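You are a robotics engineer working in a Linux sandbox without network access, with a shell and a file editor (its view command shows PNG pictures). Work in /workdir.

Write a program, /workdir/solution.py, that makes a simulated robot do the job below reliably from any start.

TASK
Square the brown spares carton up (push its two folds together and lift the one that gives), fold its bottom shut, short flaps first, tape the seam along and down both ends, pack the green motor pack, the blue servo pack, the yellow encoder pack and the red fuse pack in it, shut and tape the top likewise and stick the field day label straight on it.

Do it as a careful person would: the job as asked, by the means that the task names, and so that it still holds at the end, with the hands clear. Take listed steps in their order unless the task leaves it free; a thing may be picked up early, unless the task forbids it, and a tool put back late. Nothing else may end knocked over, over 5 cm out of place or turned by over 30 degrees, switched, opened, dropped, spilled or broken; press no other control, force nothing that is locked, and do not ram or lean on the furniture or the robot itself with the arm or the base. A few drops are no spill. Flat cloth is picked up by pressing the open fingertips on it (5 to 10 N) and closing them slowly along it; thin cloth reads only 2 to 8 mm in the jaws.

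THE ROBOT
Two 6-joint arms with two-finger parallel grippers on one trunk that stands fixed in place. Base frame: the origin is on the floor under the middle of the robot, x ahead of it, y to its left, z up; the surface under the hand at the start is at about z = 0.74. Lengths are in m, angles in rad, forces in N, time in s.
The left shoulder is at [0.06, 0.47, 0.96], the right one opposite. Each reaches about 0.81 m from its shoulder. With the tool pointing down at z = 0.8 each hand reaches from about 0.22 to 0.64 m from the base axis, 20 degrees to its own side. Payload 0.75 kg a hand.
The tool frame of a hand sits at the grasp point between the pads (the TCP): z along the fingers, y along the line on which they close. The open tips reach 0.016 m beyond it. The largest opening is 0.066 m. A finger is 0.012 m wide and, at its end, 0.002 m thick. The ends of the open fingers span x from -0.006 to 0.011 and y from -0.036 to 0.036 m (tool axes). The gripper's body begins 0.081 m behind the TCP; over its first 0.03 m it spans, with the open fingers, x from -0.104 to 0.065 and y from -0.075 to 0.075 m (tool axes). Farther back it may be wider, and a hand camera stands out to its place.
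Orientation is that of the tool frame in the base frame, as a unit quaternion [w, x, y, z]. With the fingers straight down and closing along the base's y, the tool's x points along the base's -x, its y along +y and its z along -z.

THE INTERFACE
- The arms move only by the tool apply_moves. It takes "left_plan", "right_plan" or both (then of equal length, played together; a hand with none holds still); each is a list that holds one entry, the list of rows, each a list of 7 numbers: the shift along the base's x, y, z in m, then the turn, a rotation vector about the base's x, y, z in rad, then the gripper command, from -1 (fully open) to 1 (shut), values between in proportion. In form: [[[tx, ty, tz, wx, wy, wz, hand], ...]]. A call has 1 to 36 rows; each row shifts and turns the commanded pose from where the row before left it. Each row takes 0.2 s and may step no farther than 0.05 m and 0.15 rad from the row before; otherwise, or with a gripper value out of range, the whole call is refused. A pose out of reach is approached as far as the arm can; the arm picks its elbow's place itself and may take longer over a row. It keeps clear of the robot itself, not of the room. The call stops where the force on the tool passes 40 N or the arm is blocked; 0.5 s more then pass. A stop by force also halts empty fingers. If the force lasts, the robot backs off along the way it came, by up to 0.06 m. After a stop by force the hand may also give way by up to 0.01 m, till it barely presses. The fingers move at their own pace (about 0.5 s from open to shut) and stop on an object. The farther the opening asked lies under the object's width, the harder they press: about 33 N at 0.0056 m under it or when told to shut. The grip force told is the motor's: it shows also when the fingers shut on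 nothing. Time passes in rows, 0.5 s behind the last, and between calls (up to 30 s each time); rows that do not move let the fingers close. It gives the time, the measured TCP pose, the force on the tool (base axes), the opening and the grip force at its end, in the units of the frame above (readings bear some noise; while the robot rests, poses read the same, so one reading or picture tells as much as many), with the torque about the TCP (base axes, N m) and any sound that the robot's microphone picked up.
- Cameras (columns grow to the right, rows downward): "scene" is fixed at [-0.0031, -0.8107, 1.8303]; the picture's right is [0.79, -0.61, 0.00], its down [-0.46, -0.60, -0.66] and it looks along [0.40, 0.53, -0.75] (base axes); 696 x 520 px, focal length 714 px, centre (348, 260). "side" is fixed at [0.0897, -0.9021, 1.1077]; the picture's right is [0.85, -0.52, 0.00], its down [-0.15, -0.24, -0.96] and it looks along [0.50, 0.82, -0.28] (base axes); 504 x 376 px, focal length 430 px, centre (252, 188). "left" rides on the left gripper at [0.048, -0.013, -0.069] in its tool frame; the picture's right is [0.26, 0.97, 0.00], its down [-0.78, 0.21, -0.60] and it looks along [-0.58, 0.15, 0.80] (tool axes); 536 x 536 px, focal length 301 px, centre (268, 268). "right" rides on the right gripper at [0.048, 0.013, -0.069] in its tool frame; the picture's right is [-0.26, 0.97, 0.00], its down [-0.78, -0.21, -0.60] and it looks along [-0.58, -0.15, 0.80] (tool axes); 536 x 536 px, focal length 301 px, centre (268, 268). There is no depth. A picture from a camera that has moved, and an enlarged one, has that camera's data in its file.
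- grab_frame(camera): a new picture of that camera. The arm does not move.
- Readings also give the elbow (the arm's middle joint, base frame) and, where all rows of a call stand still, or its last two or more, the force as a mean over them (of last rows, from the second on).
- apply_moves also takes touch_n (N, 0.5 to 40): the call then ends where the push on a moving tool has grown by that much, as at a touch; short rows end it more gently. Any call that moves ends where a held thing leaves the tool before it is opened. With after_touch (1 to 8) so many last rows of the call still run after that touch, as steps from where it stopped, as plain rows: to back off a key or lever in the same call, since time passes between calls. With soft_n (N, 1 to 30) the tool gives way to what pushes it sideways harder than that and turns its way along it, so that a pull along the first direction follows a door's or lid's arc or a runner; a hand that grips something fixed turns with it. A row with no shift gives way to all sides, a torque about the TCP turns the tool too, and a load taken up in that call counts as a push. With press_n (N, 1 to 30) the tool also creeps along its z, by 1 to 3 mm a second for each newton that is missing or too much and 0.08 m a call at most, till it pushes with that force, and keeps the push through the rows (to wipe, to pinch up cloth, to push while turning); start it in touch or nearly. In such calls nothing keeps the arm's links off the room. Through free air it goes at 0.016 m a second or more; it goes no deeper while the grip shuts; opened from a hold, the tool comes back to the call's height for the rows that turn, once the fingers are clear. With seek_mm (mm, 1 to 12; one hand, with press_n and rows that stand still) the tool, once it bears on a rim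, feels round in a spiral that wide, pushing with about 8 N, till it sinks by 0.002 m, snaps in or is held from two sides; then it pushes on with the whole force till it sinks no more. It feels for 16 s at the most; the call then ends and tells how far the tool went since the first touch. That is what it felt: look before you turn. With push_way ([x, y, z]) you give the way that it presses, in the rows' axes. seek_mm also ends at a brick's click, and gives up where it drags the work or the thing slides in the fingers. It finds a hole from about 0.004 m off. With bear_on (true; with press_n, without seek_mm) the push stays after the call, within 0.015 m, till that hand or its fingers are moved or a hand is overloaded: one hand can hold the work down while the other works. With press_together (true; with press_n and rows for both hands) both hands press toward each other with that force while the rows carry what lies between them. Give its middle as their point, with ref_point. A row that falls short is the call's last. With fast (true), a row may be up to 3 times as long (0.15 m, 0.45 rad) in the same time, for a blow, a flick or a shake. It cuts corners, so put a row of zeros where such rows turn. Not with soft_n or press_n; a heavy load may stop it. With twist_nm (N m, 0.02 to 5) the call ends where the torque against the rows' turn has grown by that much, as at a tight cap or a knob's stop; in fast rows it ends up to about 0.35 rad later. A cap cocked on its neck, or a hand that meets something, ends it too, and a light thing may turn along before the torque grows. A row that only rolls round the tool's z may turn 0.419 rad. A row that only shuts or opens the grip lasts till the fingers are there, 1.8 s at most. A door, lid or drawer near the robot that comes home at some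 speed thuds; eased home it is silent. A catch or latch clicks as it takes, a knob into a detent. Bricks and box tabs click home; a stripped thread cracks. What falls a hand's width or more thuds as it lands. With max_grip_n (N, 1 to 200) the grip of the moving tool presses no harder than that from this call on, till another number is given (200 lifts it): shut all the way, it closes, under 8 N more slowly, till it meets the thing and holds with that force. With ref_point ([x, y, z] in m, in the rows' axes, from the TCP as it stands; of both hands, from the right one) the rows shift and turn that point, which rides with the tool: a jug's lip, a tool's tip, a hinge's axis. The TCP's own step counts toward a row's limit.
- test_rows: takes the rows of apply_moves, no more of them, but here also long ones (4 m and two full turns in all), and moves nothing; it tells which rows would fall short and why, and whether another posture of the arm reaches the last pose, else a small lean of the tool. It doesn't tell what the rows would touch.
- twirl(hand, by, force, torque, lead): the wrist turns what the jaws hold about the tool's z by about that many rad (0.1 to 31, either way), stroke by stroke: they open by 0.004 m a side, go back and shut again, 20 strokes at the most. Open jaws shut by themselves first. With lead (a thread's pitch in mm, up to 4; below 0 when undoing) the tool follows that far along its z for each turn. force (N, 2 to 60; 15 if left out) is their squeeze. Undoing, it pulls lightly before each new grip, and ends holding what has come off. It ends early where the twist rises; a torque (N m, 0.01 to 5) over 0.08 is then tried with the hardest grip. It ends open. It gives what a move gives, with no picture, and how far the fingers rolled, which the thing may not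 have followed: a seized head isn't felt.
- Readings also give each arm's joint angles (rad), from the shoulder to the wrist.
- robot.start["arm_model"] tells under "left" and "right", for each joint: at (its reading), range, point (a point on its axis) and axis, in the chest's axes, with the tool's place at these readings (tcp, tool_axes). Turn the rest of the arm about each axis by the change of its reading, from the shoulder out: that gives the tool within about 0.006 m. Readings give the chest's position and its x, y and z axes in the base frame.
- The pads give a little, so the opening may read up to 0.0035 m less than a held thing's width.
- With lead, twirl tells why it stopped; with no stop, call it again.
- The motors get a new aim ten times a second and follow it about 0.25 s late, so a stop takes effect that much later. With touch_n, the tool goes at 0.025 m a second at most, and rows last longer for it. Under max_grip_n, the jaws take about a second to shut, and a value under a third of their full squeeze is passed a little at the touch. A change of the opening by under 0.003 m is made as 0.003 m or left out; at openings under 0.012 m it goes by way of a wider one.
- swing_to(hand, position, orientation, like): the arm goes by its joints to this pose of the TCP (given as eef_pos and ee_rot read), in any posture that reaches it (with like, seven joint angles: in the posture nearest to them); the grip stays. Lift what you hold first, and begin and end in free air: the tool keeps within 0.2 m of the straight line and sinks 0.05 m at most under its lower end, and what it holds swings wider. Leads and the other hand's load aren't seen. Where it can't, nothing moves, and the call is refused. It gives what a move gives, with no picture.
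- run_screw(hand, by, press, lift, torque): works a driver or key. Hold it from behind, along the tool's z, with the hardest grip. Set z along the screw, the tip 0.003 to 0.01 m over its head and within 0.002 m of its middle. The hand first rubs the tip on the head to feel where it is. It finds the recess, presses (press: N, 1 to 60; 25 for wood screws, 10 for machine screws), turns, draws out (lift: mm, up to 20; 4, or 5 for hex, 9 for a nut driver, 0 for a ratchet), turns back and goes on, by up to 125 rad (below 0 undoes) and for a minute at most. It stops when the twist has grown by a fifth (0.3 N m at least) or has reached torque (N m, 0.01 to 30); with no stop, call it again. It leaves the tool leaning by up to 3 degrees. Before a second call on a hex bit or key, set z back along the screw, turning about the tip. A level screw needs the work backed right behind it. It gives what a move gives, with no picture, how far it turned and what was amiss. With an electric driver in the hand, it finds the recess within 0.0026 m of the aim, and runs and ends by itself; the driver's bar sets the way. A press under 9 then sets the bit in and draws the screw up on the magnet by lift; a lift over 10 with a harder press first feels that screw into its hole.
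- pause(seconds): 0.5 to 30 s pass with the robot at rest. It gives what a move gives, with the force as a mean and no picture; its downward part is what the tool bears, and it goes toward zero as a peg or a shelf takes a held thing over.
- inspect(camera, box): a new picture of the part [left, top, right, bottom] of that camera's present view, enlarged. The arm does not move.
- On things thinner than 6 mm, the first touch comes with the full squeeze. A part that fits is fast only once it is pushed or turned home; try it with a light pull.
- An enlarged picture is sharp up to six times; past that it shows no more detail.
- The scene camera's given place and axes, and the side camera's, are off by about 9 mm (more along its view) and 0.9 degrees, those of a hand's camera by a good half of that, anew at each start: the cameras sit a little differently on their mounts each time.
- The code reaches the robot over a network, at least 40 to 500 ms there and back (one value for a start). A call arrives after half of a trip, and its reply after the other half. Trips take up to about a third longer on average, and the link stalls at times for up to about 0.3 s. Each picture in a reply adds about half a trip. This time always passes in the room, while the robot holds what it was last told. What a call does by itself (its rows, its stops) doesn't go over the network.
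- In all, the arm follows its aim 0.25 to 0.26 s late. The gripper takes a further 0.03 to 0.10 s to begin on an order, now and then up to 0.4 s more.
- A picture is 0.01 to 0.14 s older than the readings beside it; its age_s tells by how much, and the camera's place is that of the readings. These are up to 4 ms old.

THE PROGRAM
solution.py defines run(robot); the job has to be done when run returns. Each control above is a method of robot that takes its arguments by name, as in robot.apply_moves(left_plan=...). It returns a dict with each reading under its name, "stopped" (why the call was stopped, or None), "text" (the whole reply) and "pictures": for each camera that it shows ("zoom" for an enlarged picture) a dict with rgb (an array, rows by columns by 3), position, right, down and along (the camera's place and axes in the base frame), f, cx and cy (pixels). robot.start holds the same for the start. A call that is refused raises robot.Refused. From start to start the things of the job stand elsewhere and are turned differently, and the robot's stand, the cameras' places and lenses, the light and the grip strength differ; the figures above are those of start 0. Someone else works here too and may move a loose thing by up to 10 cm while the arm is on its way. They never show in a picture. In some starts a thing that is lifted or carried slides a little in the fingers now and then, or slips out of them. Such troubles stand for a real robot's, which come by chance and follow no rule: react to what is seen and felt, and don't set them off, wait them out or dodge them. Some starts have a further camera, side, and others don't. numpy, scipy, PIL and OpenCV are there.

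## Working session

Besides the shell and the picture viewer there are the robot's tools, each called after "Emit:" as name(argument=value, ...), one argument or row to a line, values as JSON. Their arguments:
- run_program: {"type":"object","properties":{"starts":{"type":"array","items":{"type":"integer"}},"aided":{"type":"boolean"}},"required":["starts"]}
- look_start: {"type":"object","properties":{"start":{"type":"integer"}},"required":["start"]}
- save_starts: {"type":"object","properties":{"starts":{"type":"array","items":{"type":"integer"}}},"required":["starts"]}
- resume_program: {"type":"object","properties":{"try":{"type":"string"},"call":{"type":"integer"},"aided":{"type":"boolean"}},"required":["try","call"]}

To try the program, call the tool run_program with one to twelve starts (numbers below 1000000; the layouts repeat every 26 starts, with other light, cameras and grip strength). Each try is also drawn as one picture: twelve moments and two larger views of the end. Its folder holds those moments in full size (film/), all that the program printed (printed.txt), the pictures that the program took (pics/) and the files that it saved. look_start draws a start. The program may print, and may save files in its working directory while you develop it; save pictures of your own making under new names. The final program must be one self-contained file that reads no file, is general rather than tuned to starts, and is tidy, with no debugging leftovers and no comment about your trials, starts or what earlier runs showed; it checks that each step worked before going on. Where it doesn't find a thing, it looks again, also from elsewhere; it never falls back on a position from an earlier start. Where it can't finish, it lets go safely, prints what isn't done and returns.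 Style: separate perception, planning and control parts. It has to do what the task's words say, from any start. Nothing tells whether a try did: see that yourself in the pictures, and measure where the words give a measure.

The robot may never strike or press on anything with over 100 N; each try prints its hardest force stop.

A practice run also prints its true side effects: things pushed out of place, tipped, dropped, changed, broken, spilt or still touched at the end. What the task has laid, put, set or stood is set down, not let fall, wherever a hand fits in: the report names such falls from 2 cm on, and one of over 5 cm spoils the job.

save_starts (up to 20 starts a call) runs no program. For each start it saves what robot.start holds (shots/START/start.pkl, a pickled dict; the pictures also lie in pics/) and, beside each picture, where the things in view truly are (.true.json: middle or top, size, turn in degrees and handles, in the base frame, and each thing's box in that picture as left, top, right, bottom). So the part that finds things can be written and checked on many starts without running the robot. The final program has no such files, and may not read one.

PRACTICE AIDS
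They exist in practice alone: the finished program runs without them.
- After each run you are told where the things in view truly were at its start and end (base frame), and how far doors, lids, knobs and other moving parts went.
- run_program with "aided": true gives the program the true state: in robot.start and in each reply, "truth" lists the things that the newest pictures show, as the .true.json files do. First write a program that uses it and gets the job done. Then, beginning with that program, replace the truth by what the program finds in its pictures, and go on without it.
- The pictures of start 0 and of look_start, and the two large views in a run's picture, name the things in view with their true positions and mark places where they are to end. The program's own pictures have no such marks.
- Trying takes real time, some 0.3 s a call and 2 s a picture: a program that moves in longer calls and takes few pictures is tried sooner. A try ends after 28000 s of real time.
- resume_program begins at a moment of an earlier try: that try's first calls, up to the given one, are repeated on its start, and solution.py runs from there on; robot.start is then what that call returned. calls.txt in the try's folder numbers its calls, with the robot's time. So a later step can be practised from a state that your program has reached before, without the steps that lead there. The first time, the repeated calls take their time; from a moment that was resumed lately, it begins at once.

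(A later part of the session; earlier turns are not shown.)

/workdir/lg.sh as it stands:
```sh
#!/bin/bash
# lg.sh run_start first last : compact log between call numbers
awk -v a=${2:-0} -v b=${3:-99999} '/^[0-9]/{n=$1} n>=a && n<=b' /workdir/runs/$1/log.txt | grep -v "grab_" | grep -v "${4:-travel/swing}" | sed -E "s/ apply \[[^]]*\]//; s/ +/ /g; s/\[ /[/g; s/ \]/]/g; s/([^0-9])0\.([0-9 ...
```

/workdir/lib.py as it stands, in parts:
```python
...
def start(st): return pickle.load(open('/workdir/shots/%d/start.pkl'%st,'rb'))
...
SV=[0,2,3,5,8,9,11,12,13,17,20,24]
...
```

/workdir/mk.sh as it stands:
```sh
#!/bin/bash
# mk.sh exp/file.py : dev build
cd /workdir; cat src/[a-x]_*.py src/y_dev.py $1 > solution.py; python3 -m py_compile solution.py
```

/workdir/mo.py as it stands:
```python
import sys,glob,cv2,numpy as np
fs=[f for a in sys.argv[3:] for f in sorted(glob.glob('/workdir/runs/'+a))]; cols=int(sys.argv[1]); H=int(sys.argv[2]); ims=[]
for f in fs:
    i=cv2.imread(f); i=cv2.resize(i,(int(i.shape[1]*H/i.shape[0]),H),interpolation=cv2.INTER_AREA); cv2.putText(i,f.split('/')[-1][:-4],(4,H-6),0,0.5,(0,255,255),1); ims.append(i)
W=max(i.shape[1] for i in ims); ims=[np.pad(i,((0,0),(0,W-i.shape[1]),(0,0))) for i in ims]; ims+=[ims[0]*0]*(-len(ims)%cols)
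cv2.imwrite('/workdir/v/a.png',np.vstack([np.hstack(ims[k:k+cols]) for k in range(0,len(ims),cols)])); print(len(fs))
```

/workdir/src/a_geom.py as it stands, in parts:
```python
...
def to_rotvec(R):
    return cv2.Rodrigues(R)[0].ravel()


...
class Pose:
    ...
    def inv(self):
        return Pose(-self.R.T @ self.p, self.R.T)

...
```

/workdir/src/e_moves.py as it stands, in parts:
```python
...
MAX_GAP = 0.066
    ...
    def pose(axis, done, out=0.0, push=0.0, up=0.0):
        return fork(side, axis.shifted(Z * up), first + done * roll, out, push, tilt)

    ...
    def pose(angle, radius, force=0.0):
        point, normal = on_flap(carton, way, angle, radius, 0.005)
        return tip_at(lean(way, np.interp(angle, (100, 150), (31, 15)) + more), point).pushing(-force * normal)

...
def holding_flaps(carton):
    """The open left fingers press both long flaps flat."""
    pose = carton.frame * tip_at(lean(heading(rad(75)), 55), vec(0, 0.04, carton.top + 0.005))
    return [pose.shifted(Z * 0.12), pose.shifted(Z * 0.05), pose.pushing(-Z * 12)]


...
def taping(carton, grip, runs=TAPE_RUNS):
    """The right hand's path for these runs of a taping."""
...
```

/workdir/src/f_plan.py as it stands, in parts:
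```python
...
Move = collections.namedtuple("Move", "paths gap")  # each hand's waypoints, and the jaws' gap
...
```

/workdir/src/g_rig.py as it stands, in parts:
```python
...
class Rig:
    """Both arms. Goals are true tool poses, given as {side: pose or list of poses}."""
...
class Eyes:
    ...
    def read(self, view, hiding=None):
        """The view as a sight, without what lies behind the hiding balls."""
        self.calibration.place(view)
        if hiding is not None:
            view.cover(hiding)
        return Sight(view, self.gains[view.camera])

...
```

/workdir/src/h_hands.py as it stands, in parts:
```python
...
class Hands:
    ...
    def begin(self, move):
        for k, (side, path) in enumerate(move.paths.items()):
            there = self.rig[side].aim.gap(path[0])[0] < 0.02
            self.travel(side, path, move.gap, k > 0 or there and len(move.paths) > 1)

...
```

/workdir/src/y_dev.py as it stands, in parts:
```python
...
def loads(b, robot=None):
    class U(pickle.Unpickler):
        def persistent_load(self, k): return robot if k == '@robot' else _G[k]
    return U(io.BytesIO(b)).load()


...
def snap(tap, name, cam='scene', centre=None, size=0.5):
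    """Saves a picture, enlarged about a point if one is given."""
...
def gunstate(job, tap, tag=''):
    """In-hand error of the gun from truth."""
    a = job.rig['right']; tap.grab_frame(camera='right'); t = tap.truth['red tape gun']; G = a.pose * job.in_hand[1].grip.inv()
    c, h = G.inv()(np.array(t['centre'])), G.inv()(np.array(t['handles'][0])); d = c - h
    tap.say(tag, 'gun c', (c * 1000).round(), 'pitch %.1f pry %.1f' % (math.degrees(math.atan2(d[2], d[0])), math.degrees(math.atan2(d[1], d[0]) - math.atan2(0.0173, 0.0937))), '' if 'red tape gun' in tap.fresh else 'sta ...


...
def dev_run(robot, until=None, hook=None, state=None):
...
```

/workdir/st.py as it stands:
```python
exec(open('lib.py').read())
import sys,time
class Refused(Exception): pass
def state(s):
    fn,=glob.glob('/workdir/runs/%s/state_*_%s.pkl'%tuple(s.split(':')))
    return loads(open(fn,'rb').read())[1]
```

View /workdir/v/a.png

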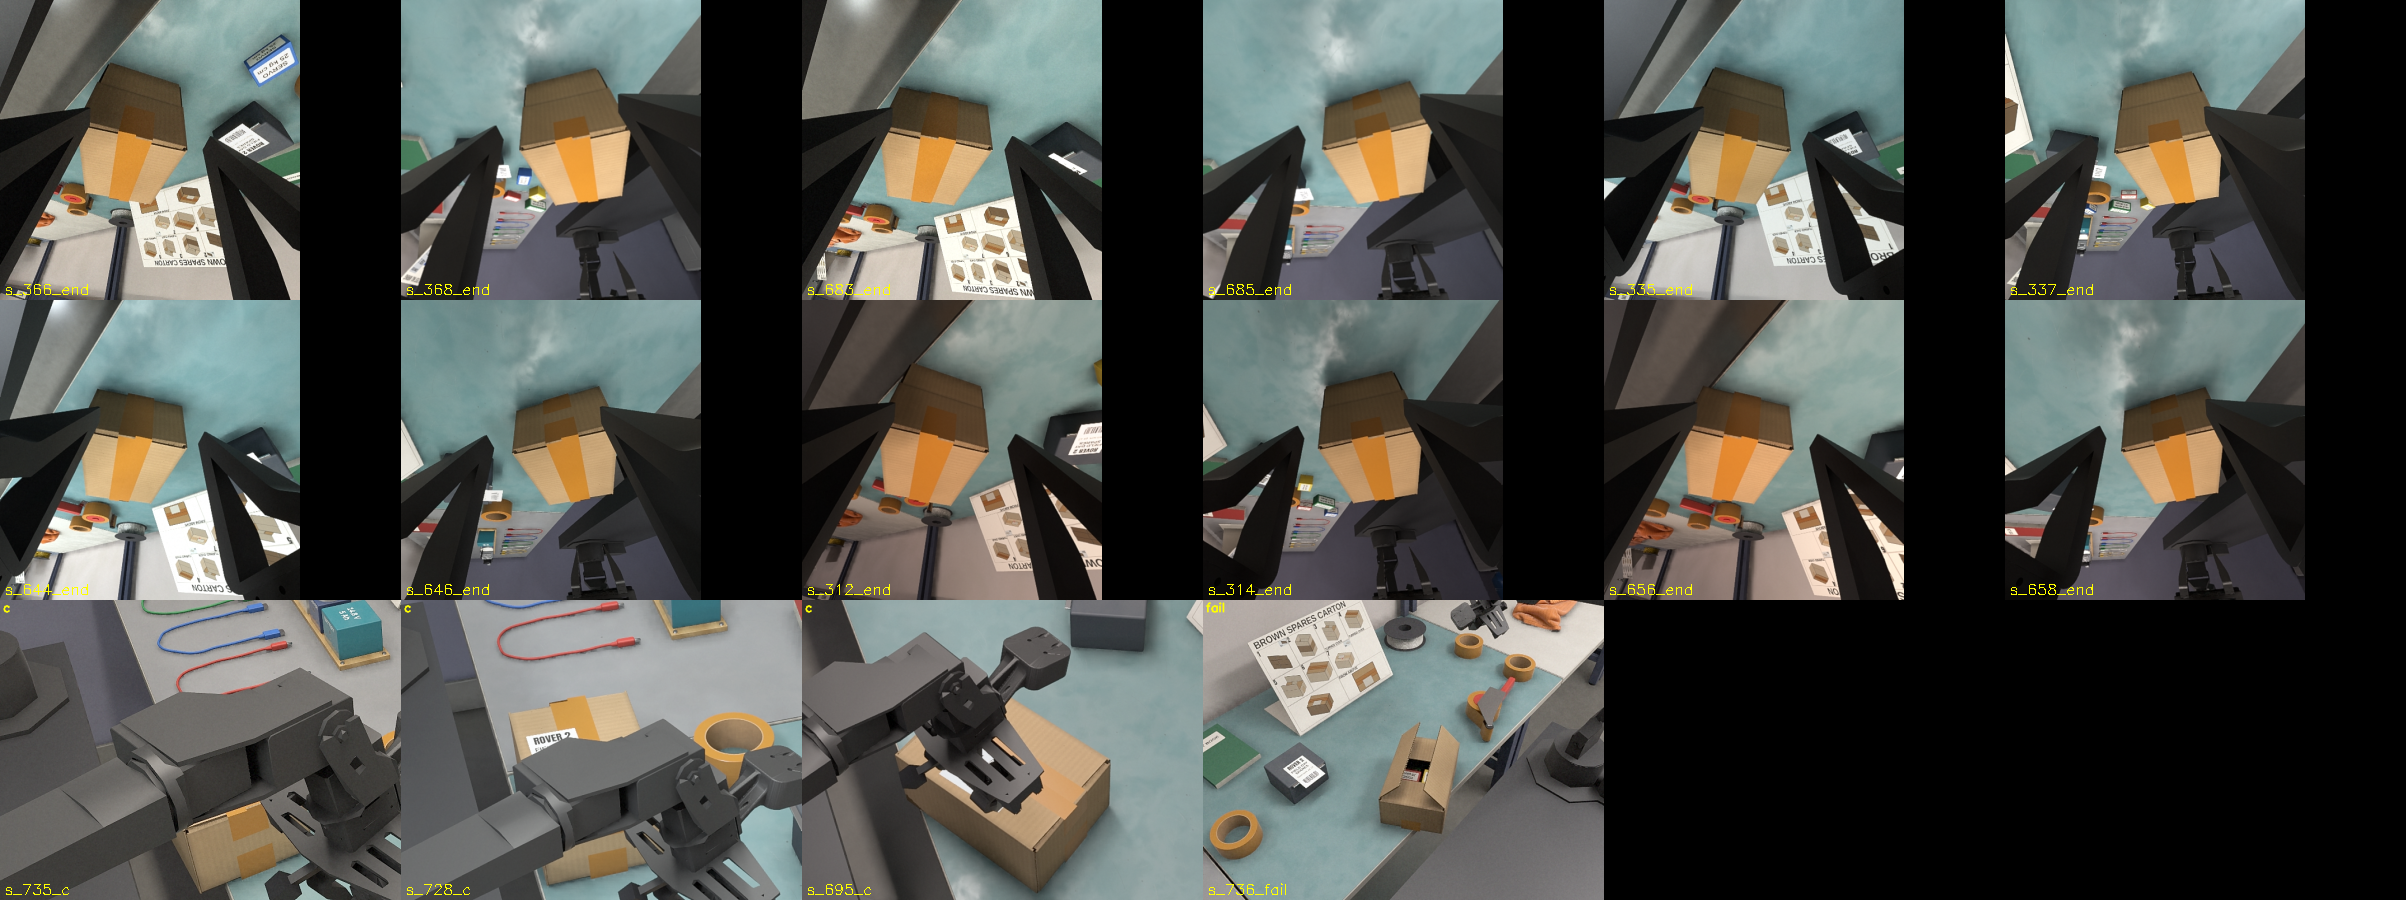

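```bash
cd /workdir && cat > t41.py <<'EOF'
exec(open('st.py').read())
for f in sorted(glob.glob('runs/085_start*/f_*held_gun.pkl')):
    V,args,g=loads(open(f,'rb').read()); d=args[0].frame.inv()*g.frame
    print(f[5:22],(d.p*1000).round(),np.degrees(to_rotvec(d.R)).round(1))
EOF
python3 t41.py; grep -h "take_gun/set_jaws" runs/085_start*/log.txt | cut -c1-60 | head -0; for s in 2 3 4 6 7 9; do grep -A2 "take_gun/set_jaws" runs/085_start$s/log.txt | grep -o "g[0-9]*$" | tr '\n' ' '; done; echo; sed -n '/^73[2-5] /p' runs/085_start9/calls.txt | cut -c1-300; tail -5 runs/085_start9/calls.txt | cut -c1-200; grep -n "^735" runs/085_start9/log.txt | cut -c1-700; ls runs/085_start9/film; python3 - <<'EOF'
exec(open('/workdir/lib.py').read())
for st in SV: s=start(st); print(st, [k for k in s if 'grip' in k or 'force' in k][:0], re.findall(r'about (\d+) N',s['text'])[:2], end='; ')
print(s['text'][:1500])
EOF
```

```text
085_start2/f_253_ [ 4.  0. -3.] [-0. -1. -0.]
085_start3/f_329_ [  3.   0. -12.] [ 0.   2.9 -0. ]
085_start3/f_649_ [ 1.  0. -8.] [-0.  -2.1  0. ]
085_start4/f_323_ [ 1.  0. -4.] [ 0.   1.6 -0. ]
085_start6/f_295_ [-4. -0. -8.] [-0.  -2.6  0. ]
085_start6/f_609_ [ 0. -0. -9.] [-0.   0.8 -0. ]
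085_start7/f_275_ [  9.   0. -10.] [-0.   2.8  0. ]
085_start7/f_621_ [ 3. -0. -4.] [-0.  -2.4  0. ]
085_start9/f_309_ [  3.   0. -10.] [ 0.   2.9 -0. ]
g22 g22 g66 g22 g22 g66 g22 g22 g66 g22 g22 g66 g22 g22 g66 g22 g22 g66 g22 g22 g66 g22 g22 g66 g22 g22 g66 g22 g22 g66 
732 1148.0 s apply_moves
733 1150.6 s apply_moves
734 1152.1 s apply_moves
735 1157.2 s apply_moves
732 1148.0 s apply_moves
733 1150.6 s apply_moves
734 1152.1 s apply_moves
735 1157.2 s apply_moves
736 1157.3 s grab_frame
816:735 apply [('r', 36)] t=1157.2 begin/travel/swing STOP=stopped in row 20 (right hand): the held thing left the tool; the commanded pose is now the measured one |r p[ 0.455 -0.548  1.049] e[  10 -125   -1] f[0 0 0] g0 || heard: thud; stopped in row 20 (right hand): the held thing left the tool; the commanded pose is now the measured one
00_0s.png
01_49s.png
02_130s.png
03_246s.png
04_362s.png
05_489s.png
06_594s.png
07_710s.png
08_809s.png
09_1000s.png
10_1079s.png
11_1157s.png
0 [] []; 2 [] []; 3 [] []; 5 [] []; 8 [] []; 9 [] []; 11 [] []; 12 [] []; 13 [] []; 17 [] []; 20 [] []; 24 [] []; time_s: 0.0
left_eef_pos: [0.3433, 0.0806, 1.0318]
left_ee_rot: [-0.004, 0.002, 1.0, 0.006]
left_ft_force: [0.0, 0.5, -0.8]
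left_moment: [0.03, 0.01, -0.01]
left_finger_gap: 0.066
left_finger_force: 0.0
left_joint angles: [0.942, 0.457, 0.0, 1.018, 0.0, 1.682, 0.937]
left_elbow: [0.1691, 0.32, 1.2032]
right_eef_pos: [0.3376, -0.2461, 1.0415]
right_ee_rot: [-0.005, -0.001, 1.0, -0.004]
right_ft_force: [0.2, 0.0, 0.5]
right_moment: [0.02, -0.01, 0.0]
right_finger_gap: 0.066
right_finger_force: 0.1
right_joint angles: [0.679, 0.002, 0.0, 1.632, 0.0, 1.522, 0.677]
right_elbow: [0.1069, -0.4322, 1.2601]
chest position: [-0.0, 0.0001, 0.9599]
chest axes: [[1.0, 0.0004, 0.0], [-0.0004, 1.0, 0.0], [0.0, 0.0, 1.0]]
```

```bash
cd /workdir && ls runs/085_start9/state_15*; cat > exp/q3.py <<'EOF'
def hook(job,tap):
    rig=job.rig
    def show(tag):
        gunstate(job,tap,tag); snap(tap,tag,'right'); snap(tap,tag+'s','scene',rig['right'].pose.p,0.5)
    show('lifted')
    sw=Rig.swing
    def swing(self,goals,*a,**k):
        if 'right' in goals:
            q0=self['right'].aimed
            for t in (0.25,0.5,0.75,1):
                sw(self,{'right':q0+t*(goals['right']-q0)},*a,**k); show('t%d'%(t*100))
        else: sw(self,goals,*a,**k)
    Rig.swing=swing
    try: job.hands.begin(Move({"right": taping(job.carton, job.in_hand[1].grip), "left": holding_flaps(job.carton)}, MAX_GAP))
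    except Trouble as e: print(e); snap(tap,'fell','scene')
    return True
def run(robot):
    dev_run(robot, hook=hook, state='085_start9:732')
EOF
./mk.sh exp/q3.py
```

```text
runs/085_start9/state_15_701.pkl
runs/085_start9/state_15_724.pkl
runs/085_start9/state_15_732.pkl
```

Emit:
resume_program(
  try="085_start9",
  call=732,
  aided=true,
)

```text
start 9: the program ran to its end; ended at 1164 s after 26 calls; force stops 0; side effects: none; picture: runs/086_start9/film.png
truly, at the start (base frame, m): brown spares carton middle [0.47, -0.275, 0.742], turned -90.0 degrees; green motor pack middle [0.338, 0.01, 0.76], turned -12.0 degrees; brown spares carton inside top [0.425, -0.275, 0.818], turned -90.0 degrees; blue servo pack middle [0.452, -0.125, 0.757], turned -175.0 degrees; yellow encoder pack middle [0.337, -0.09, 0.759], turned 120.0 degrees; red fuse pack middle [0.369, 0.132, 0.752], turned -57.0 degrees; field day label middle [0.575, -0.03, 0.815], turned -90.0 degrees; brown spares carton back bottom flap middle [0.381, -0.425, 0.751], turned to 0.0 degrees (shut 90.0, open 0.0); brown spares carton back wall middle [0.47, -0.425, 0.751], turned to 178.0 degrees (shut 90.0, open 0.0); brown spares carton right bottom flap middle [0.385, -0.46, 0.744], turned to -0.0 degrees (shut 90.0, open 0.0); brown spares carton front bottom flap middle [0.381, -0.275, 0.742], turned to 0.0 degrees (shut 90.0, open 0.0); brown spares carton right wall middle [0.47, -0.46, 0.744], turned to 2.0 degrees (shut 90.0, open 0.0); brown spares carton left bottom flap middle [0.385, -0.24, 0.748], turned to 0.0 degrees (shut 90.0, open 0.0); brown spares carton left wall middle [0.47, -0.24, 0.748], turned to 2.0 degrees (shut 90.0, open 0.0); brown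 spares carton back top flap middle [0.559, -0.425, 0.751], turned to 0.0 degrees (shut 90.0, open 0.0); brown spares carton right top flap middle [0.555, -0.46, 0.744], turned to -0.0 degrees (shut 90.0, open 0.0)
truly, at the end (base frame, m): brown spares carton middle [0.404, -0.179, 0.792], turned -63.0 degrees; green motor pack middle [0.367, -0.203, 0.767], turned 117.0 degrees; brown spares carton inside top [0.336, -0.214, 0.748], turned -63.0 degrees; blue servo pack middle [0.307, -0.233, 0.76], turned 120.0 degrees; yellow encoder pack middle [0.309, -0.232, 0.796], turned -152.0 degrees; red fuse pack middle [0.369, -0.198, 0.799], turned 28.0 degrees; field day label middle [0.575, -0.03, 0.815], turned -90.0 degrees; red tape gun middle [0.451, -0.687, 0.789], turned 79.0 degrees; brown spares carton right top flap middle [0.369, -0.283, 0.837], turned to 93.6 degrees (shut 90.0, open 0.0); brown spares carton right wall middle [0.388, -0.316, 0.792], turned to 87.5 degrees (shut 90.0, open 0.0); brown spares carton back top flap middle [0.293, -0.243, 0.871], turned to 43.2 degrees (shut 90.0, open 0.0); brown spares carton front top flap middle [0.382, -0.19, 0.873], turned to 38.9 degrees (shut 90.0, open 0.0); brown spares carton right bottom flap middle [0.369, -0.283, 0.745], turned to 89.7 degrees (shut 90.0, open 0.0); parcel tape roll middle [0.58, 0.18, 0.764], turned 90.0 degrees; brown spares carton back wall middle [0.27, -0.255, 0.792], turned to 92.5 degrees (shut 90.0, open 0.0); parcel tape roll middle [0.417, -0.891, 0.764], turned 87.0 degrees
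truly, parts that move: brown spares carton back bottom flap turns from 90 (shut) to 0 (open) degrees: 0 at the start, -2.4 to 90.4 on the way, 90 at the end; brown spares carton back wall turns from 90 (shut) to 0 (open) degrees: 178 at the start, 45 to 178 on the way, 92.5 at the end; brown spares carton right bottom flap turns from 90 (shut) to 0 (open) degrees: -0 at the start, -0.2 to 144.9 on the way, 89.7 at the end; brown spares carton front bottom flap turns from 90 (shut) to 0 (open) degrees: 0 at the start, -0.1 to 90.4 on the way, 90 at the end; brown spares carton right wall turns from 90 (shut) to 0 (open) degrees: 2 at the start, 2 to 135 on the way, 87.5 at the end; brown spares carton left bottom flap turns from 90 (shut) to 0 (open) degrees: 0 at the start, 0 to 147.7 on the way, 89.7 at the end; brown spares carton left wall turns from 90 (shut) to 0 (open) degrees: 2 at the start, 2 to 135 on the way, 87.5 at the end; brown spares carton back top flap turns from 90 (shut) to 0 (open) degrees: 0 at the start, -115.6 to 90.4 on the way, 43.2 at the end
stopped in row 7 (right hand): the held thing left the tool; the commanded pose is now the measured one
```

```bash
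cd /workdir; W=170 ./lg.sh 086_start9 732 800 "inspe"; python3 mo.py 6 300 "086_start9/s_*"
```

```text
# lifted gun c [-10. -3. -12.] pitch -4.9 pry -1.1 
736 1151s travel/swing/swing |l p[.331 .36 1.06] e[1 0 0] f[2 -1 2] g66
737 1152s travel/swing/swing |r p[.47 -.693 .967] e[4 -1 2] f[1 -1 -6] g22
# t25 gun c [-10. -2. -12.] pitch -5.3 pry -.1 
741 1153s travel/swing/swing |r p[.461 -.688 1.001] e[2 -1 4] f[1 -1 -7] g22
# t50 gun c [-10. -2. -12.] pitch -5.2 pry -.5 
745 1155s travel/swing/swing |r p[.449 -.683 1.032] e[1 -1 3] f[1 -1 -7] g22
# t75 gun c [-10. -2. -13.] pitch -5.1 pry -.2 
749 1156s travel/swing/swing |r p[.436 -.679 1.063] e[1 -3 3] f[0 -1 -5] g22
# t100 gun c [-9. -2. -12.] pitch -5.2 pry -.6 
753 1160s travel/swing/swing |r p[.451 -.594 1.044] e[5 1 4] f[5 -2 -3] g22
# t25 gun c [-8. 3. -14.] pitch -5.4 pry -.4 
757 1163s travel/swing/swing STOP=stopped in row 7 (right hand): the held thing left the tool;  |r p[.454 -.553 1.048] e[3 -42 8] f[0 0 0] g0 || heard: thud; stopped in r
# TROUBLE stopped in row 7 (right hand): the held thing left the tool; 
13
```

View /workdir/v/a.png

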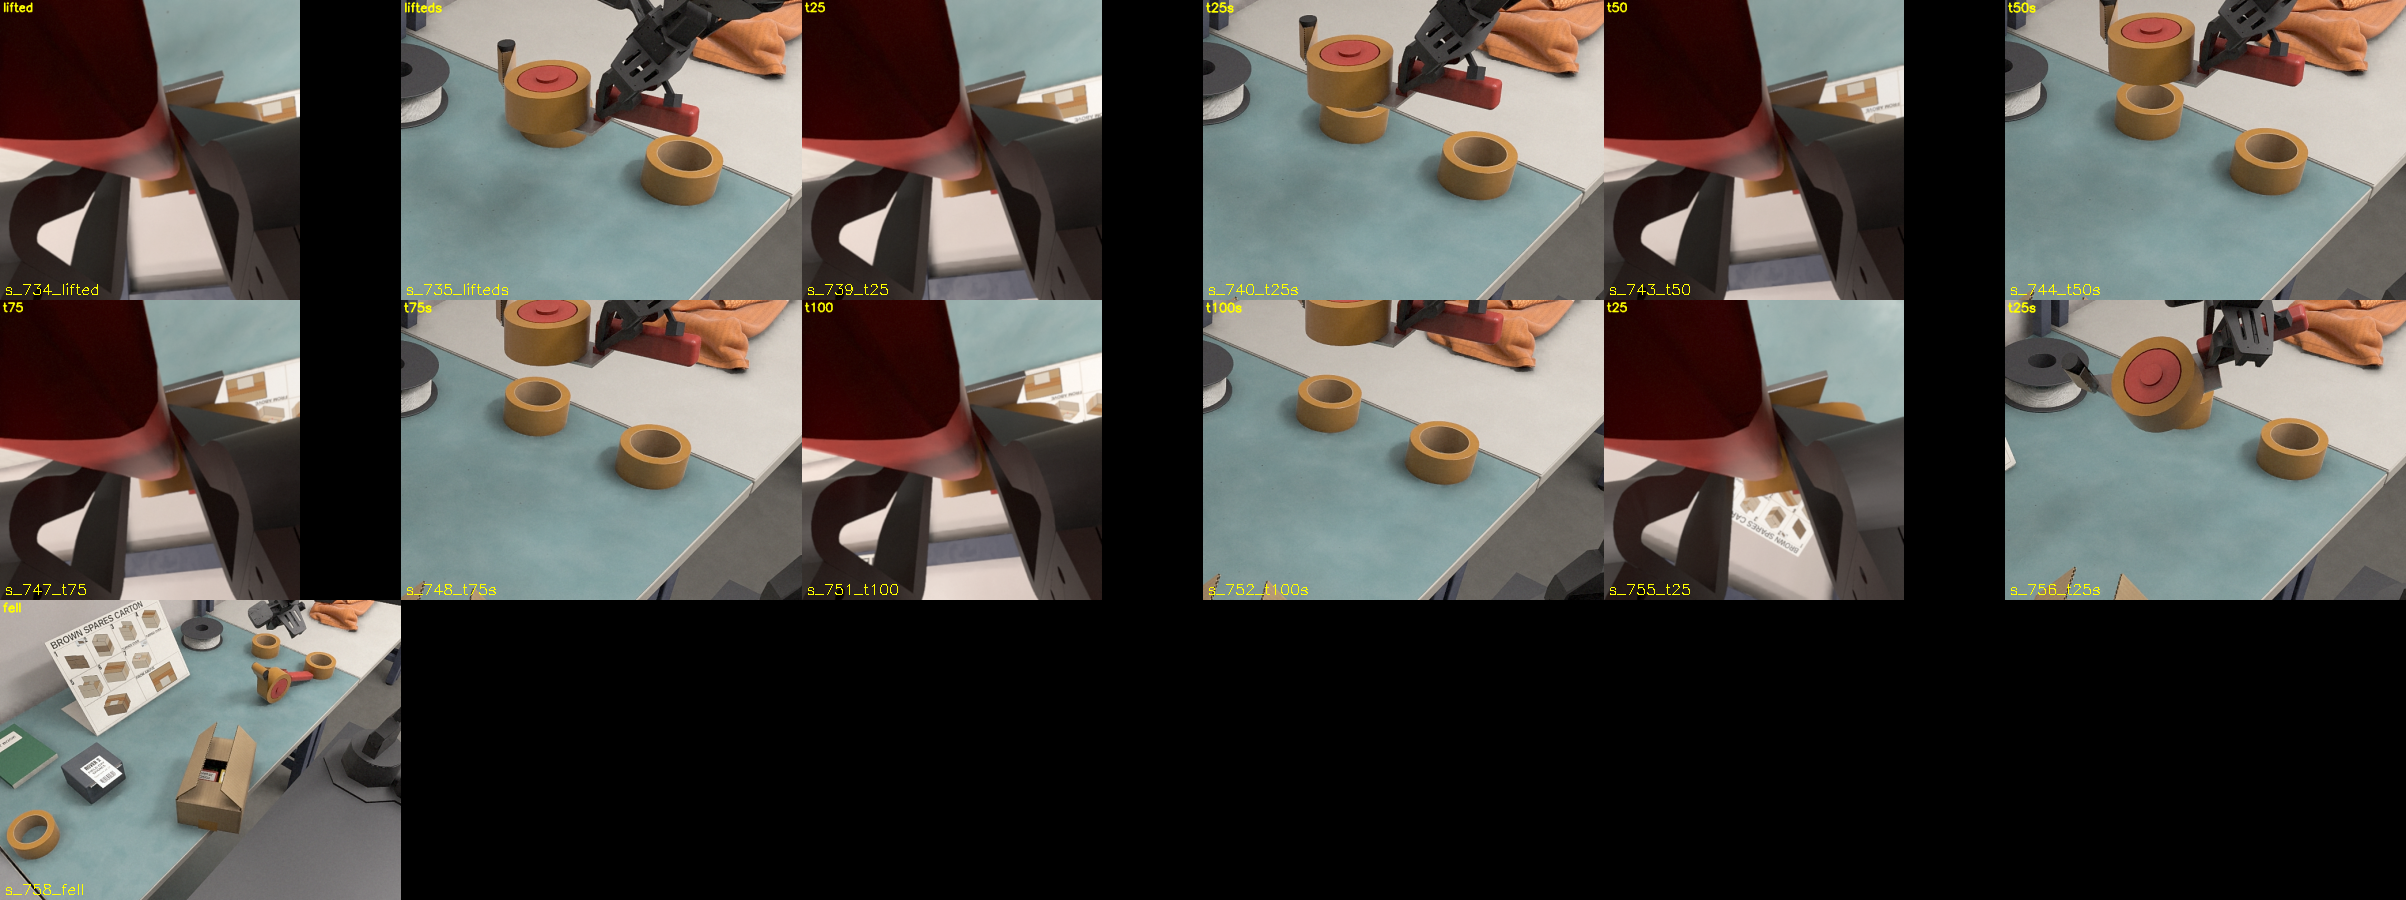

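```bash
cd /workdir; wc -l src/*.py; cat src/j_job.py
```

```text
   248 src/a_geom.py
   171 src/b_things.py
   161 src/c_view.py
   367 src/d_see.py
   289 src/e_moves.py
   460 src/f_plan.py
   198 src/g_rig.py
   158 src/h_hands.py
   421 src/j_job.py
   164 src/y_dev.py
  2637 total


# ======================================================================
# Control: the job
# ======================================================================


class Job:
    """The steps of the job. Each one checks its result, and can be begun again after trouble."""

    def __init__(self, robot):
        self.troubles = (Trouble, robot.Refused)
        self.rig = Rig(robot)
        self.planner = Planner({side: self.rig[side].model for side in SIDES}, None)
        self.hands = Hands(self.rig, self.planner)
        self.eyes = Eyes(robot, self.rig)
        self.scout = Scout(self.eyes, self.hands)
        self.work = None  # the frame in which the carton is best worked on
        self.packed = {}  # the blocks of the packs in the carton, in its frame
        self.in_hand = None  # the name of what a hand holds, with its grasp
        self.gun_place = None
        self.tries = 0  # how often the present step has been begun before

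    @property
    def things(self):
        return self.planner.world.things

    @property
    def carton(self):
        return self.things["carton"]

    def steps(self):
        return [("finding the things", self.scout.survey),
                ("making room", self.make_room),
                ("squaring the carton up", self.square),
                ("standing it bottom up", self.stand),
                ("folding its short bottom flaps", self.fold_short),
                ("folding its long bottom flaps", self.fold_long),
                ("taping its bottom", self.tape),
                ("turning it over", self.turn_over),
                ("opening its top wide", self.spread),
                *[("packing the " + TITLES[name], functools.partial(self.pack, name)) for name in PACKS],
                ("folding its short top flaps", self.fold_short),
                ("folding its long top flaps", self.fold_long),
                ("taping its top", self.tape),
                ("sticking the label on", self.label),
                ("clearing the hands", self.finish)]

    def attempt(self, words, step):
        for self.tries in range(5):
            try:
                step()
                return True
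            except self.troubles as trouble:
                print("Trouble in %s: %s." % (words, trouble))
                self.recover()
        return False

    def recover(self):
        """Draw the hands clear, and set down what they hold."""
        def set_down():
            name, grasp = self.in_hand
            if self.rig[grasp.side].gap < (0.01 if name == "gun" else grasp.block.size[1] - 0.0045):
                self.let_go(grasp.side)
            elif name == "gun":
                self.return_gun()
            else:
                self.put(name, grasp, grasp.block)

        actions = [functools.partial(self.hands.withdraw, side) for side in SIDES] + [set_down] * bool(self.in_hand)
        for action in actions:
            try:
                action()
            except self.troubles as trouble:
                print("Trouble in drawing clear: %s." % trouble)

    def let_go(self, side):
        self.hands.hold(side)
        self.in_hand = self.planner.world.lifted = None

    def approach(self, name, plan):
        """Bring the hands to the start of the move that plan() gives for a thing, seeing that it still lies there."""
        for _ in range(4):
            move, before = plan(), self.things[name]
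            self.hands.begin(move)
            if self.scout.stays(name, list(move.paths)):
                if self.things[name] is not before:
                    move = plan()
                    self.hands.begin(move)
                return move
        raise Trouble("the %s doesn't stay put" % TITLES[name])

    def reach(self, paths, speed=0.15):
        """Go along paths in free air, and make sure to be at their ends."""
        self.rig.go(paths, speed)
        self.rig.settle(list(paths))
        self.expect(paths, 0.008, "a hand is held up on its way")

    def expect(self, sides, tolerance, complaint):
        if any(self.rig[side].pose.gap(self.rig[side].aim)[0] > tolerance for side in sides):
            raise Trouble(complaint)

    def finish(self):
        for side in SIDES:
            self.hands.rest(side)

    # ---- the packs

    def take(self, name, side, stowing=False):
        grasp = self.approach(name, lambda: self.planner.grasp(name, side, self.things[name], stowing))
        self.reach(part(grasp, 1, 2))
        self.rig.go(part(grasp, 2), 0.06)
        self.expect([side], 0.008, "the hand doesn't get down to the " + TITLES[name])
        self.rig.set_jaws(side, min(grasp.block.size[:2]) - 0.008)
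        misses = np.abs(self.rig[side].gap - 0.001 - grasp.block.size[:2])
        if misses.min() > 0.006:
            self.rig.set_jaws(side, grasp.gap)
            raise Trouble("the jaws missed the " + TITLES[name])
        if misses[0] < misses[1] - 0.003:
            grasp = grasp._replace(block=Block(grasp.block.pose, grasp.block.size[[1, 0, 2]]))
        self.hands.hold(side, Block(Pose(), grasp.block.size), grasp.grip)
        self.in_hand = name, grasp
        self.planner.world.lifted = name
        self.rig.go({side: grasp.paths[side][1::-1]}, 0.1)
        return grasp

    def lower(self, grasp, path):
        """Set a held pack down along a path, and leave it."""
        side = grasp.side
        self.hands.travel(side, path)
        self.reach({side: path[1]}, 0.1)
        self.rig.go({side: path[2].pushing(-Z)}, 0.04)
        self.expect([side], 0.012, "the pack doesn't get down to its place")
        self.rig.go({side: path[2]})
        self.rig.set_jaws(side, grasp.block.size[1] + 0.009)
        self.let_go(side)
        self.rig.go({side: path[1::-1]}, 0.1)

    def put(self, name, grasp, block):
        self.lower(grasp, descent(block.pose * grasp.grip))
        self.things[name] = block
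        self.scout.locate(name, sights=self.scout.sights([grasp.side]))

    def hand_over(self, name, side):
        grasp = self.take(name, side)
        self.put(name, grasp, self.planner.handing_over(name, grasp))

    def park(self, traffic):
        """Move the packs that are in the way."""
        planner = self.planner
        for _ in range(12):
            names = [name for name in PACKS if planner.in_the_way(name, traffic, self.work)]
            if not names:
                return
            name, side = planner.first_to_move(names)
            if side == "right":
                self.hand_over(name, side)
            else:
                grasp = self.take(name, side)
                self.put(name, grasp, planner.parking(name, grasp, traffic))
        raise Trouble("the packs can't be got out of the way")

    def pack(self, name):
        planner = self.planner
        if not planner.can(planner.grasp, name, "right", self.things[name], True):
            self.hand_over(name, "left")
        self.scout.locate("carton")
        grasp = self.take(name, "right", True)
        sizes = {**{other: block.size for other, block in self.packed.items()}, name: grasp.block.size}
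        release, lying = stowed(self.carton, name, sizes)
        self.lower(grasp, descent(release * grasp.grip, 0.16))
        del self.things[name]
        self.packed[name] = Block(self.carton.frame.inv() * lying, grasp.block.size)

    # ---- the carton

    def make_room(self):
        """Clear the packs away, and drag the flat carton to where both hands can square it up."""
        planner = self.planner
        self.work = self.work or planner.work_place()
        for _ in range(8):
            way = planner.way(self.carton, planner.squaring_place(self.carton))
            self.park(planner.traffic(way, self.work))
            if len(way) == 1:
                return
            move = self.approach("carton", lambda: planner.drag(self.carton, way[1]))
            self.rig.go(part(move, 1, 2))
            self.rig.go(part(move, 2, -2), 0.05, 0.25)
            self.rig.go(part(move, -2))
            self.things["carton"] = way[1]
            self.scout.locate("carton")
        raise Trouble("the flat carton doesn't get to its place")

    def square(self):
        if self.scout.locate("carton").angle < rad(86):
            self.raise_walls((0.001, 0.004, -0.002)[self.tries % 3])
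            if self.scout.locate("carton").angle < rad(86):
                raise Trouble("the carton doesn't stay square")

    def raise_walls(self, above):
        """Push the two folds together so that the right one rises, and bend the walls on past square till they stay."""
        def push(forces, speed):
            """Push with these forces at these angles; returns how far apart the fingertips then are."""
            rig.go({"left": [at_fold(left, "left", STOP_AT_FOLD, 0, inward=force / 3, down=3) for force in forces.values()],
                    "right": [at_rising_fold(right, rise, force, above=above) for rise, force in forces.items()]}, speed)
            return norm(rig["left"].pose(TIP) - rig["right"].pose(TIP))

        def rising(low, high):
            return {rise: force for rise, force in FOLD_PUSH.items() if low < rise <= high}

        rig = self.rig
        self.approach("carton", lambda: Move(squaring(self.carton.frame), 0))
        frame, angle = self.carton.frame, math.degrees(self.carton.angle if self.carton.angle > rad(20) else FLAT)
        rig.go({side: at_fold(frame, side, x, 0.015) for side, x in BESIDE_FOLDS.items()})
        rig.go({side: at_fold(frame, side, x, 0, down=2) for side, x in BESIDE_FOLDS.items()}, 0.03)
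        left, right = (frame.shifted(Z * (rig[side].pose(TIP)[2] - TABLE)) for side in SIDES)
        rig.go({"left": at_fold(left, "left", BESIDE_FOLDS["left"], 0.004)})
        self.reach({"left": at_fold(left, "left", STOP_AT_FOLD, 0.004),
                    "right": at_rising_fold(right, angle, outside=0.015, above=above)}, 0.05)
        rig.go({"left": at_fold(left, "left", STOP_AT_FOLD, 0, down=3)}, 0.03)
        span = push({angle: 3, **rising(angle, 2)}, 0.04)
        if angle < 20 and span - push(rising(2, 30), 0.02) < 0.005:
            push({2: 6, angle: 0}, 0.04)
            raise Trouble("the fold doesn't give")
        push(rising(max(angle, 30), 90) or {90: 3}, 0.045)
        rig.go({"right": at_rising_fold(right, 90, 2, 8)})
        rig.go({"left": leaving_fold(left)})
        rig.go({"right": [at_rising_fold(right, rise, 2, 8) for rise in OVERBEND]}, 0.06)
        rig.pause(8)
        rig.go({"right": [at_rising_fold(right, rise, above=0.004) for rise in OVERBEND[::-1]]
                + [at_rising_fold(right, 88, above=0.03), at_rising_fold(right, 88, above=0.08)]}, 0.06)
        self.things["carton"] = Sleeve(frame, rad(88))

    def carry(self, goal, axis, rolls):
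        """Take the carton between both hands, and set it down as the goal with their line on this axis."""
        rig = self.rig
        move = self.approach("carton", lambda: self.planner.carry(clamp_axis(self.carton), axis, rolls)[0])
        self.reach(part(move, 1, 2))
        rig.go(part(move, 2, 4), 0.05)
        if abs(norm(rig["left"].pose(TIP) - rig["right"].pose(TIP)) - 2 * END) > 0.015:
            raise Trouble("the hands haven't got the carton between them")
        rig.go(part(move, 4, -3), 0.06, 0.4)
        rig.go(part(move, -3, -2), 0.04)
        rig.go(part(move, -2), 0.1)
        self.things["carton"] = goal
        self.scout.locate("carton")

    def slide(self, frame):
        goal = self.carton.moved(frame)
        self.carry(goal, clamp_axis(goal), (0,))

    def arrange(self):
        """Slide the carton back to its work place if it has strayed."""
        distance, angle = self.carton.frame.gap(self.work)
        if distance > 0.015 or angle > rad(5):
            self.slide(self.work)

    def stand(self):
        if isinstance(self.carton, Sleeve):
            self.carry(Carton(self.work, True, (0, 0, 0, 0)), self.work.shifted(Z * (FLAP + TALL / 2)), (90,))

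    def turn_over(self):
        if self.carton.inverted:
            self.arrange()
            goal = Carton(self.work, False, (0, 0, 0, 0))
            self.carry(goal, clamp_axis(goal), (180, -180))

    def bend(self, bending, seconds, rests):
        """Bend two flaps and hold them for a while; returns the angles of all four as they are then seen to rest."""
        self.arrange()
        move = self.approach("carton", lambda: self.planner.on_flaps(bending, self.carton))
        self.reach(part(move, 1, 2))
        self.rig.go(part(move, 2, -3), 0.045)
        self.rig.pause(seconds)
        self.rig.go(part(move, -3), 0.08)
        flaps = np.degrees(self.carton.flaps)
        flaps[slice(0, 2) if bending is folding_short else slice(2, 4)] = rests
        self.things["carton"] = self.carton.folded(*flaps)
        return np.degrees(self.scout.locate("carton").flaps)

    def fold_short(self):
        if self.bend(folding_short, 10, 90)[:2].min() < 60:
            raise Trouble("a short flap doesn't stay down")

    def fold_long(self):
        if self.bend(folding_long, 8, 52)[2:].min() < 30:
            raise Trouble("a long flap doesn't stay down")

    def spread(self):
        if self.bend(spreading, 3, -60)[2:].max() > -30:
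            raise Trouble("a long flap doesn't stay out")

    # ---- the tape

    def take_gun(self):
        gun = self.scout.locate("gun")
        self.gun_place = self.gun_place or gun.frame
        grasp = self.approach("gun", self.planner.gun_grasp)
        self.reach(part(grasp, 1, 2))
        self.rig.go(part(grasp, 2), 0.05)
        self.rig.set_jaws("right", 0)
        if abs(self.rig["right"].gap - gun.handle.size[1]) > 0.0045:
            self.rig.set_jaws("right", grasp.gap)
            raise Trouble("the jaws missed the tape gun")
        self.hold_gun(grasp)
        self.rig.go({"right": grasp.paths["right"][1::-1]}, 0.08)
        self.hold_gun(grasp._replace(grip=sagged(grasp.grip, 0.5)))

    def hold_gun(self, grasp):
        self.hands.hold("right", Gun(Pose()), grasp.grip, GUN_WEIGHT, GUN_BALANCE)
        self.in_hand = "gun", grasp
        self.planner.world.lifted = "gun"

    def sight_gun(self):
        """See how the gun lies in the hand, which the left hand faces."""
        hand, grasp = self.rig["right"].pose, self.in_hand[1]
        gun = find_held_gun([self.eyes.read(self.eyes.view(camera)) for camera in ("left", "scene")],
                            Gun(hand * grasp.grip.inv()))
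        if gun is None:
            raise Trouble("the tape gun is not to be seen in the hand")
        self.hold_gun(grasp._replace(grip=gun.frame.inv() * hand))

    def return_gun(self):
        move = self.planner.gun_return(self.gun_place, self.in_hand[1].grip)
        path = move.paths["right"]
        self.hands.begin(move)
        self.reach({"right": path[1]})
        self.rig.go({"right": path[2]}, 0.03)
        self.things["gun"] = Gun(move.frame)
        self.let_go("right")
        self.rig.go({"right": path[2].shifted(-Z * 0.002)})
        self.rig.set_jaws("right", move.gap)
        self.rig.go({"right": path[1::-1]}, 0.1)

    def roll(self, run, speed, spin=0.6):
        self.rig.go({"right": taping(self.carton, self.in_hand[1].grip, [run])}, speed, spin)

    def meet(self, run):
        """Press the roller on an end of the carton, and take the carton to be where the roller comes to rest."""
        arm, roller = self.rig["right"], self.in_hand[1].grip.inv()(GUN_ROLLER)
        seam = self.carton.frame.R[:, 1]
        for _ in range(3):
            self.roll(run, 0.03)
            beyond = (arm.pose(roller) - arm.aim(roller)) @ seam
            self.things["carton"] = self.carton.moved(self.carton.frame.shifted(beyond * seam))
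            if abs(beyond) < 0.003:
                break

    def run_tape(self):
        """Hold the flaps shut with the left hand, and run the gun up one end, along the seam and down the other end."""
        def plan():
            return Move({"right": taping(self.carton, self.in_hand[1].grip), "left": holding_flaps(self.carton)}, MAX_GAP)

        rig = self.rig
        self.approach("carton", plan)
        self.sight_gun()
        self.hands.begin(plan())
        holding = holding_flaps(self.carton)
        rig.go({"left": holding[1]})
        rig.go({"left": holding[2]}, 0.05)
        self.things["carton"] = self.carton.folded(90, 90, 90, 90)
        self.reach({"right": taping(self.carton, self.in_hand[1].grip, ["come"])}, 0.06)
        self.meet("meet near end")
        self.roll("climb", 0.03)
        aside = holding_aside(self.carton)
        rig.go({"left": rig["left"].aim.slack().shifted(Z * 0.03 + self.carton.frame.R[:, 1] * 0.01)}, 0.06)
        rig.set_jaws("left", 0)
        rig.go({"left": aside}, 0.06)
        self.roll("run", 0.04)
        self.roll("round", 0.02)
        rig.settle(["right"], tries=1)
        self.meet("meet far end")
        self.roll("cut", 0.02, 0.2)
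        rig.go({"left": aside[0].shifted(Z * 0.05)}, 0.06)
        self.roll("leave", 0.12)

    def tape(self):
        if not self.in_hand:
            self.arrange()
            self.take_gun()
        self.run_tape()
        self.return_gun()
        self.scout.locate("carton")
        if not all(tape_shown(self.scout.look_at_end(side), self.carton, side) for side in SIDES):
            raise Trouble("the tape doesn't run all along the seam and down both ends")

    # ---- the label

    def label(self):
        rig, planner = self.rig, self.planner
        self.scout.locate("feeder")
        goal = planner.labelling_place()
        if goal is not self.carton:
            self.slide(goal.frame)
        self.scout.locate("feeder", [planner.labelling()[0].side])
        way = self.approach("feeder", lambda: planner.labelling()[0])
        side, other = way.side, OTHER[way.side]
        self.reach(part(way, 1, 2))
        self.reach(part(way, 2, 3), 0.04)
        rig.set_jaws(side, 0)
        rig.go(part(way, 3), 0.03)
        path = laying(way.place, way.flip, way.skew)
        self.hands.travel(side, path)
        self.reach({side: path[1]}, 0.05)
        rig.go({side: path[2:4]}, 0.03)
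        dabs = [dabbing(way.place, x, way.tilt) for x in (0.031, 0.005, -0.033)]
        self.hands.travel(other, [dabs[0][0].shifted(Z * 0.05)] + sum(dabs, []), 0.03, other_stays=True)
        rig.go({other: dabs[0] + dabs[1][:2]}, 0.04)
        rig.set_jaws(side, 0.008)
        rig.go({side: path[4:]}, 0.03)
        rig.go({other: dabs[1][2:] + dabs[2] + [dabs[2][0].shifted(Z * 0.08)]}, 0.04)


def run(robot):
    job = Job(robot)
    steps = job.steps()
    for k, (words, step) in enumerate(steps):
        if not job.attempt(words, step):
            print("Not done: " + ", ".join(words for words, _ in steps[k:]) + ".")
            return
    print("The job is done.")
```

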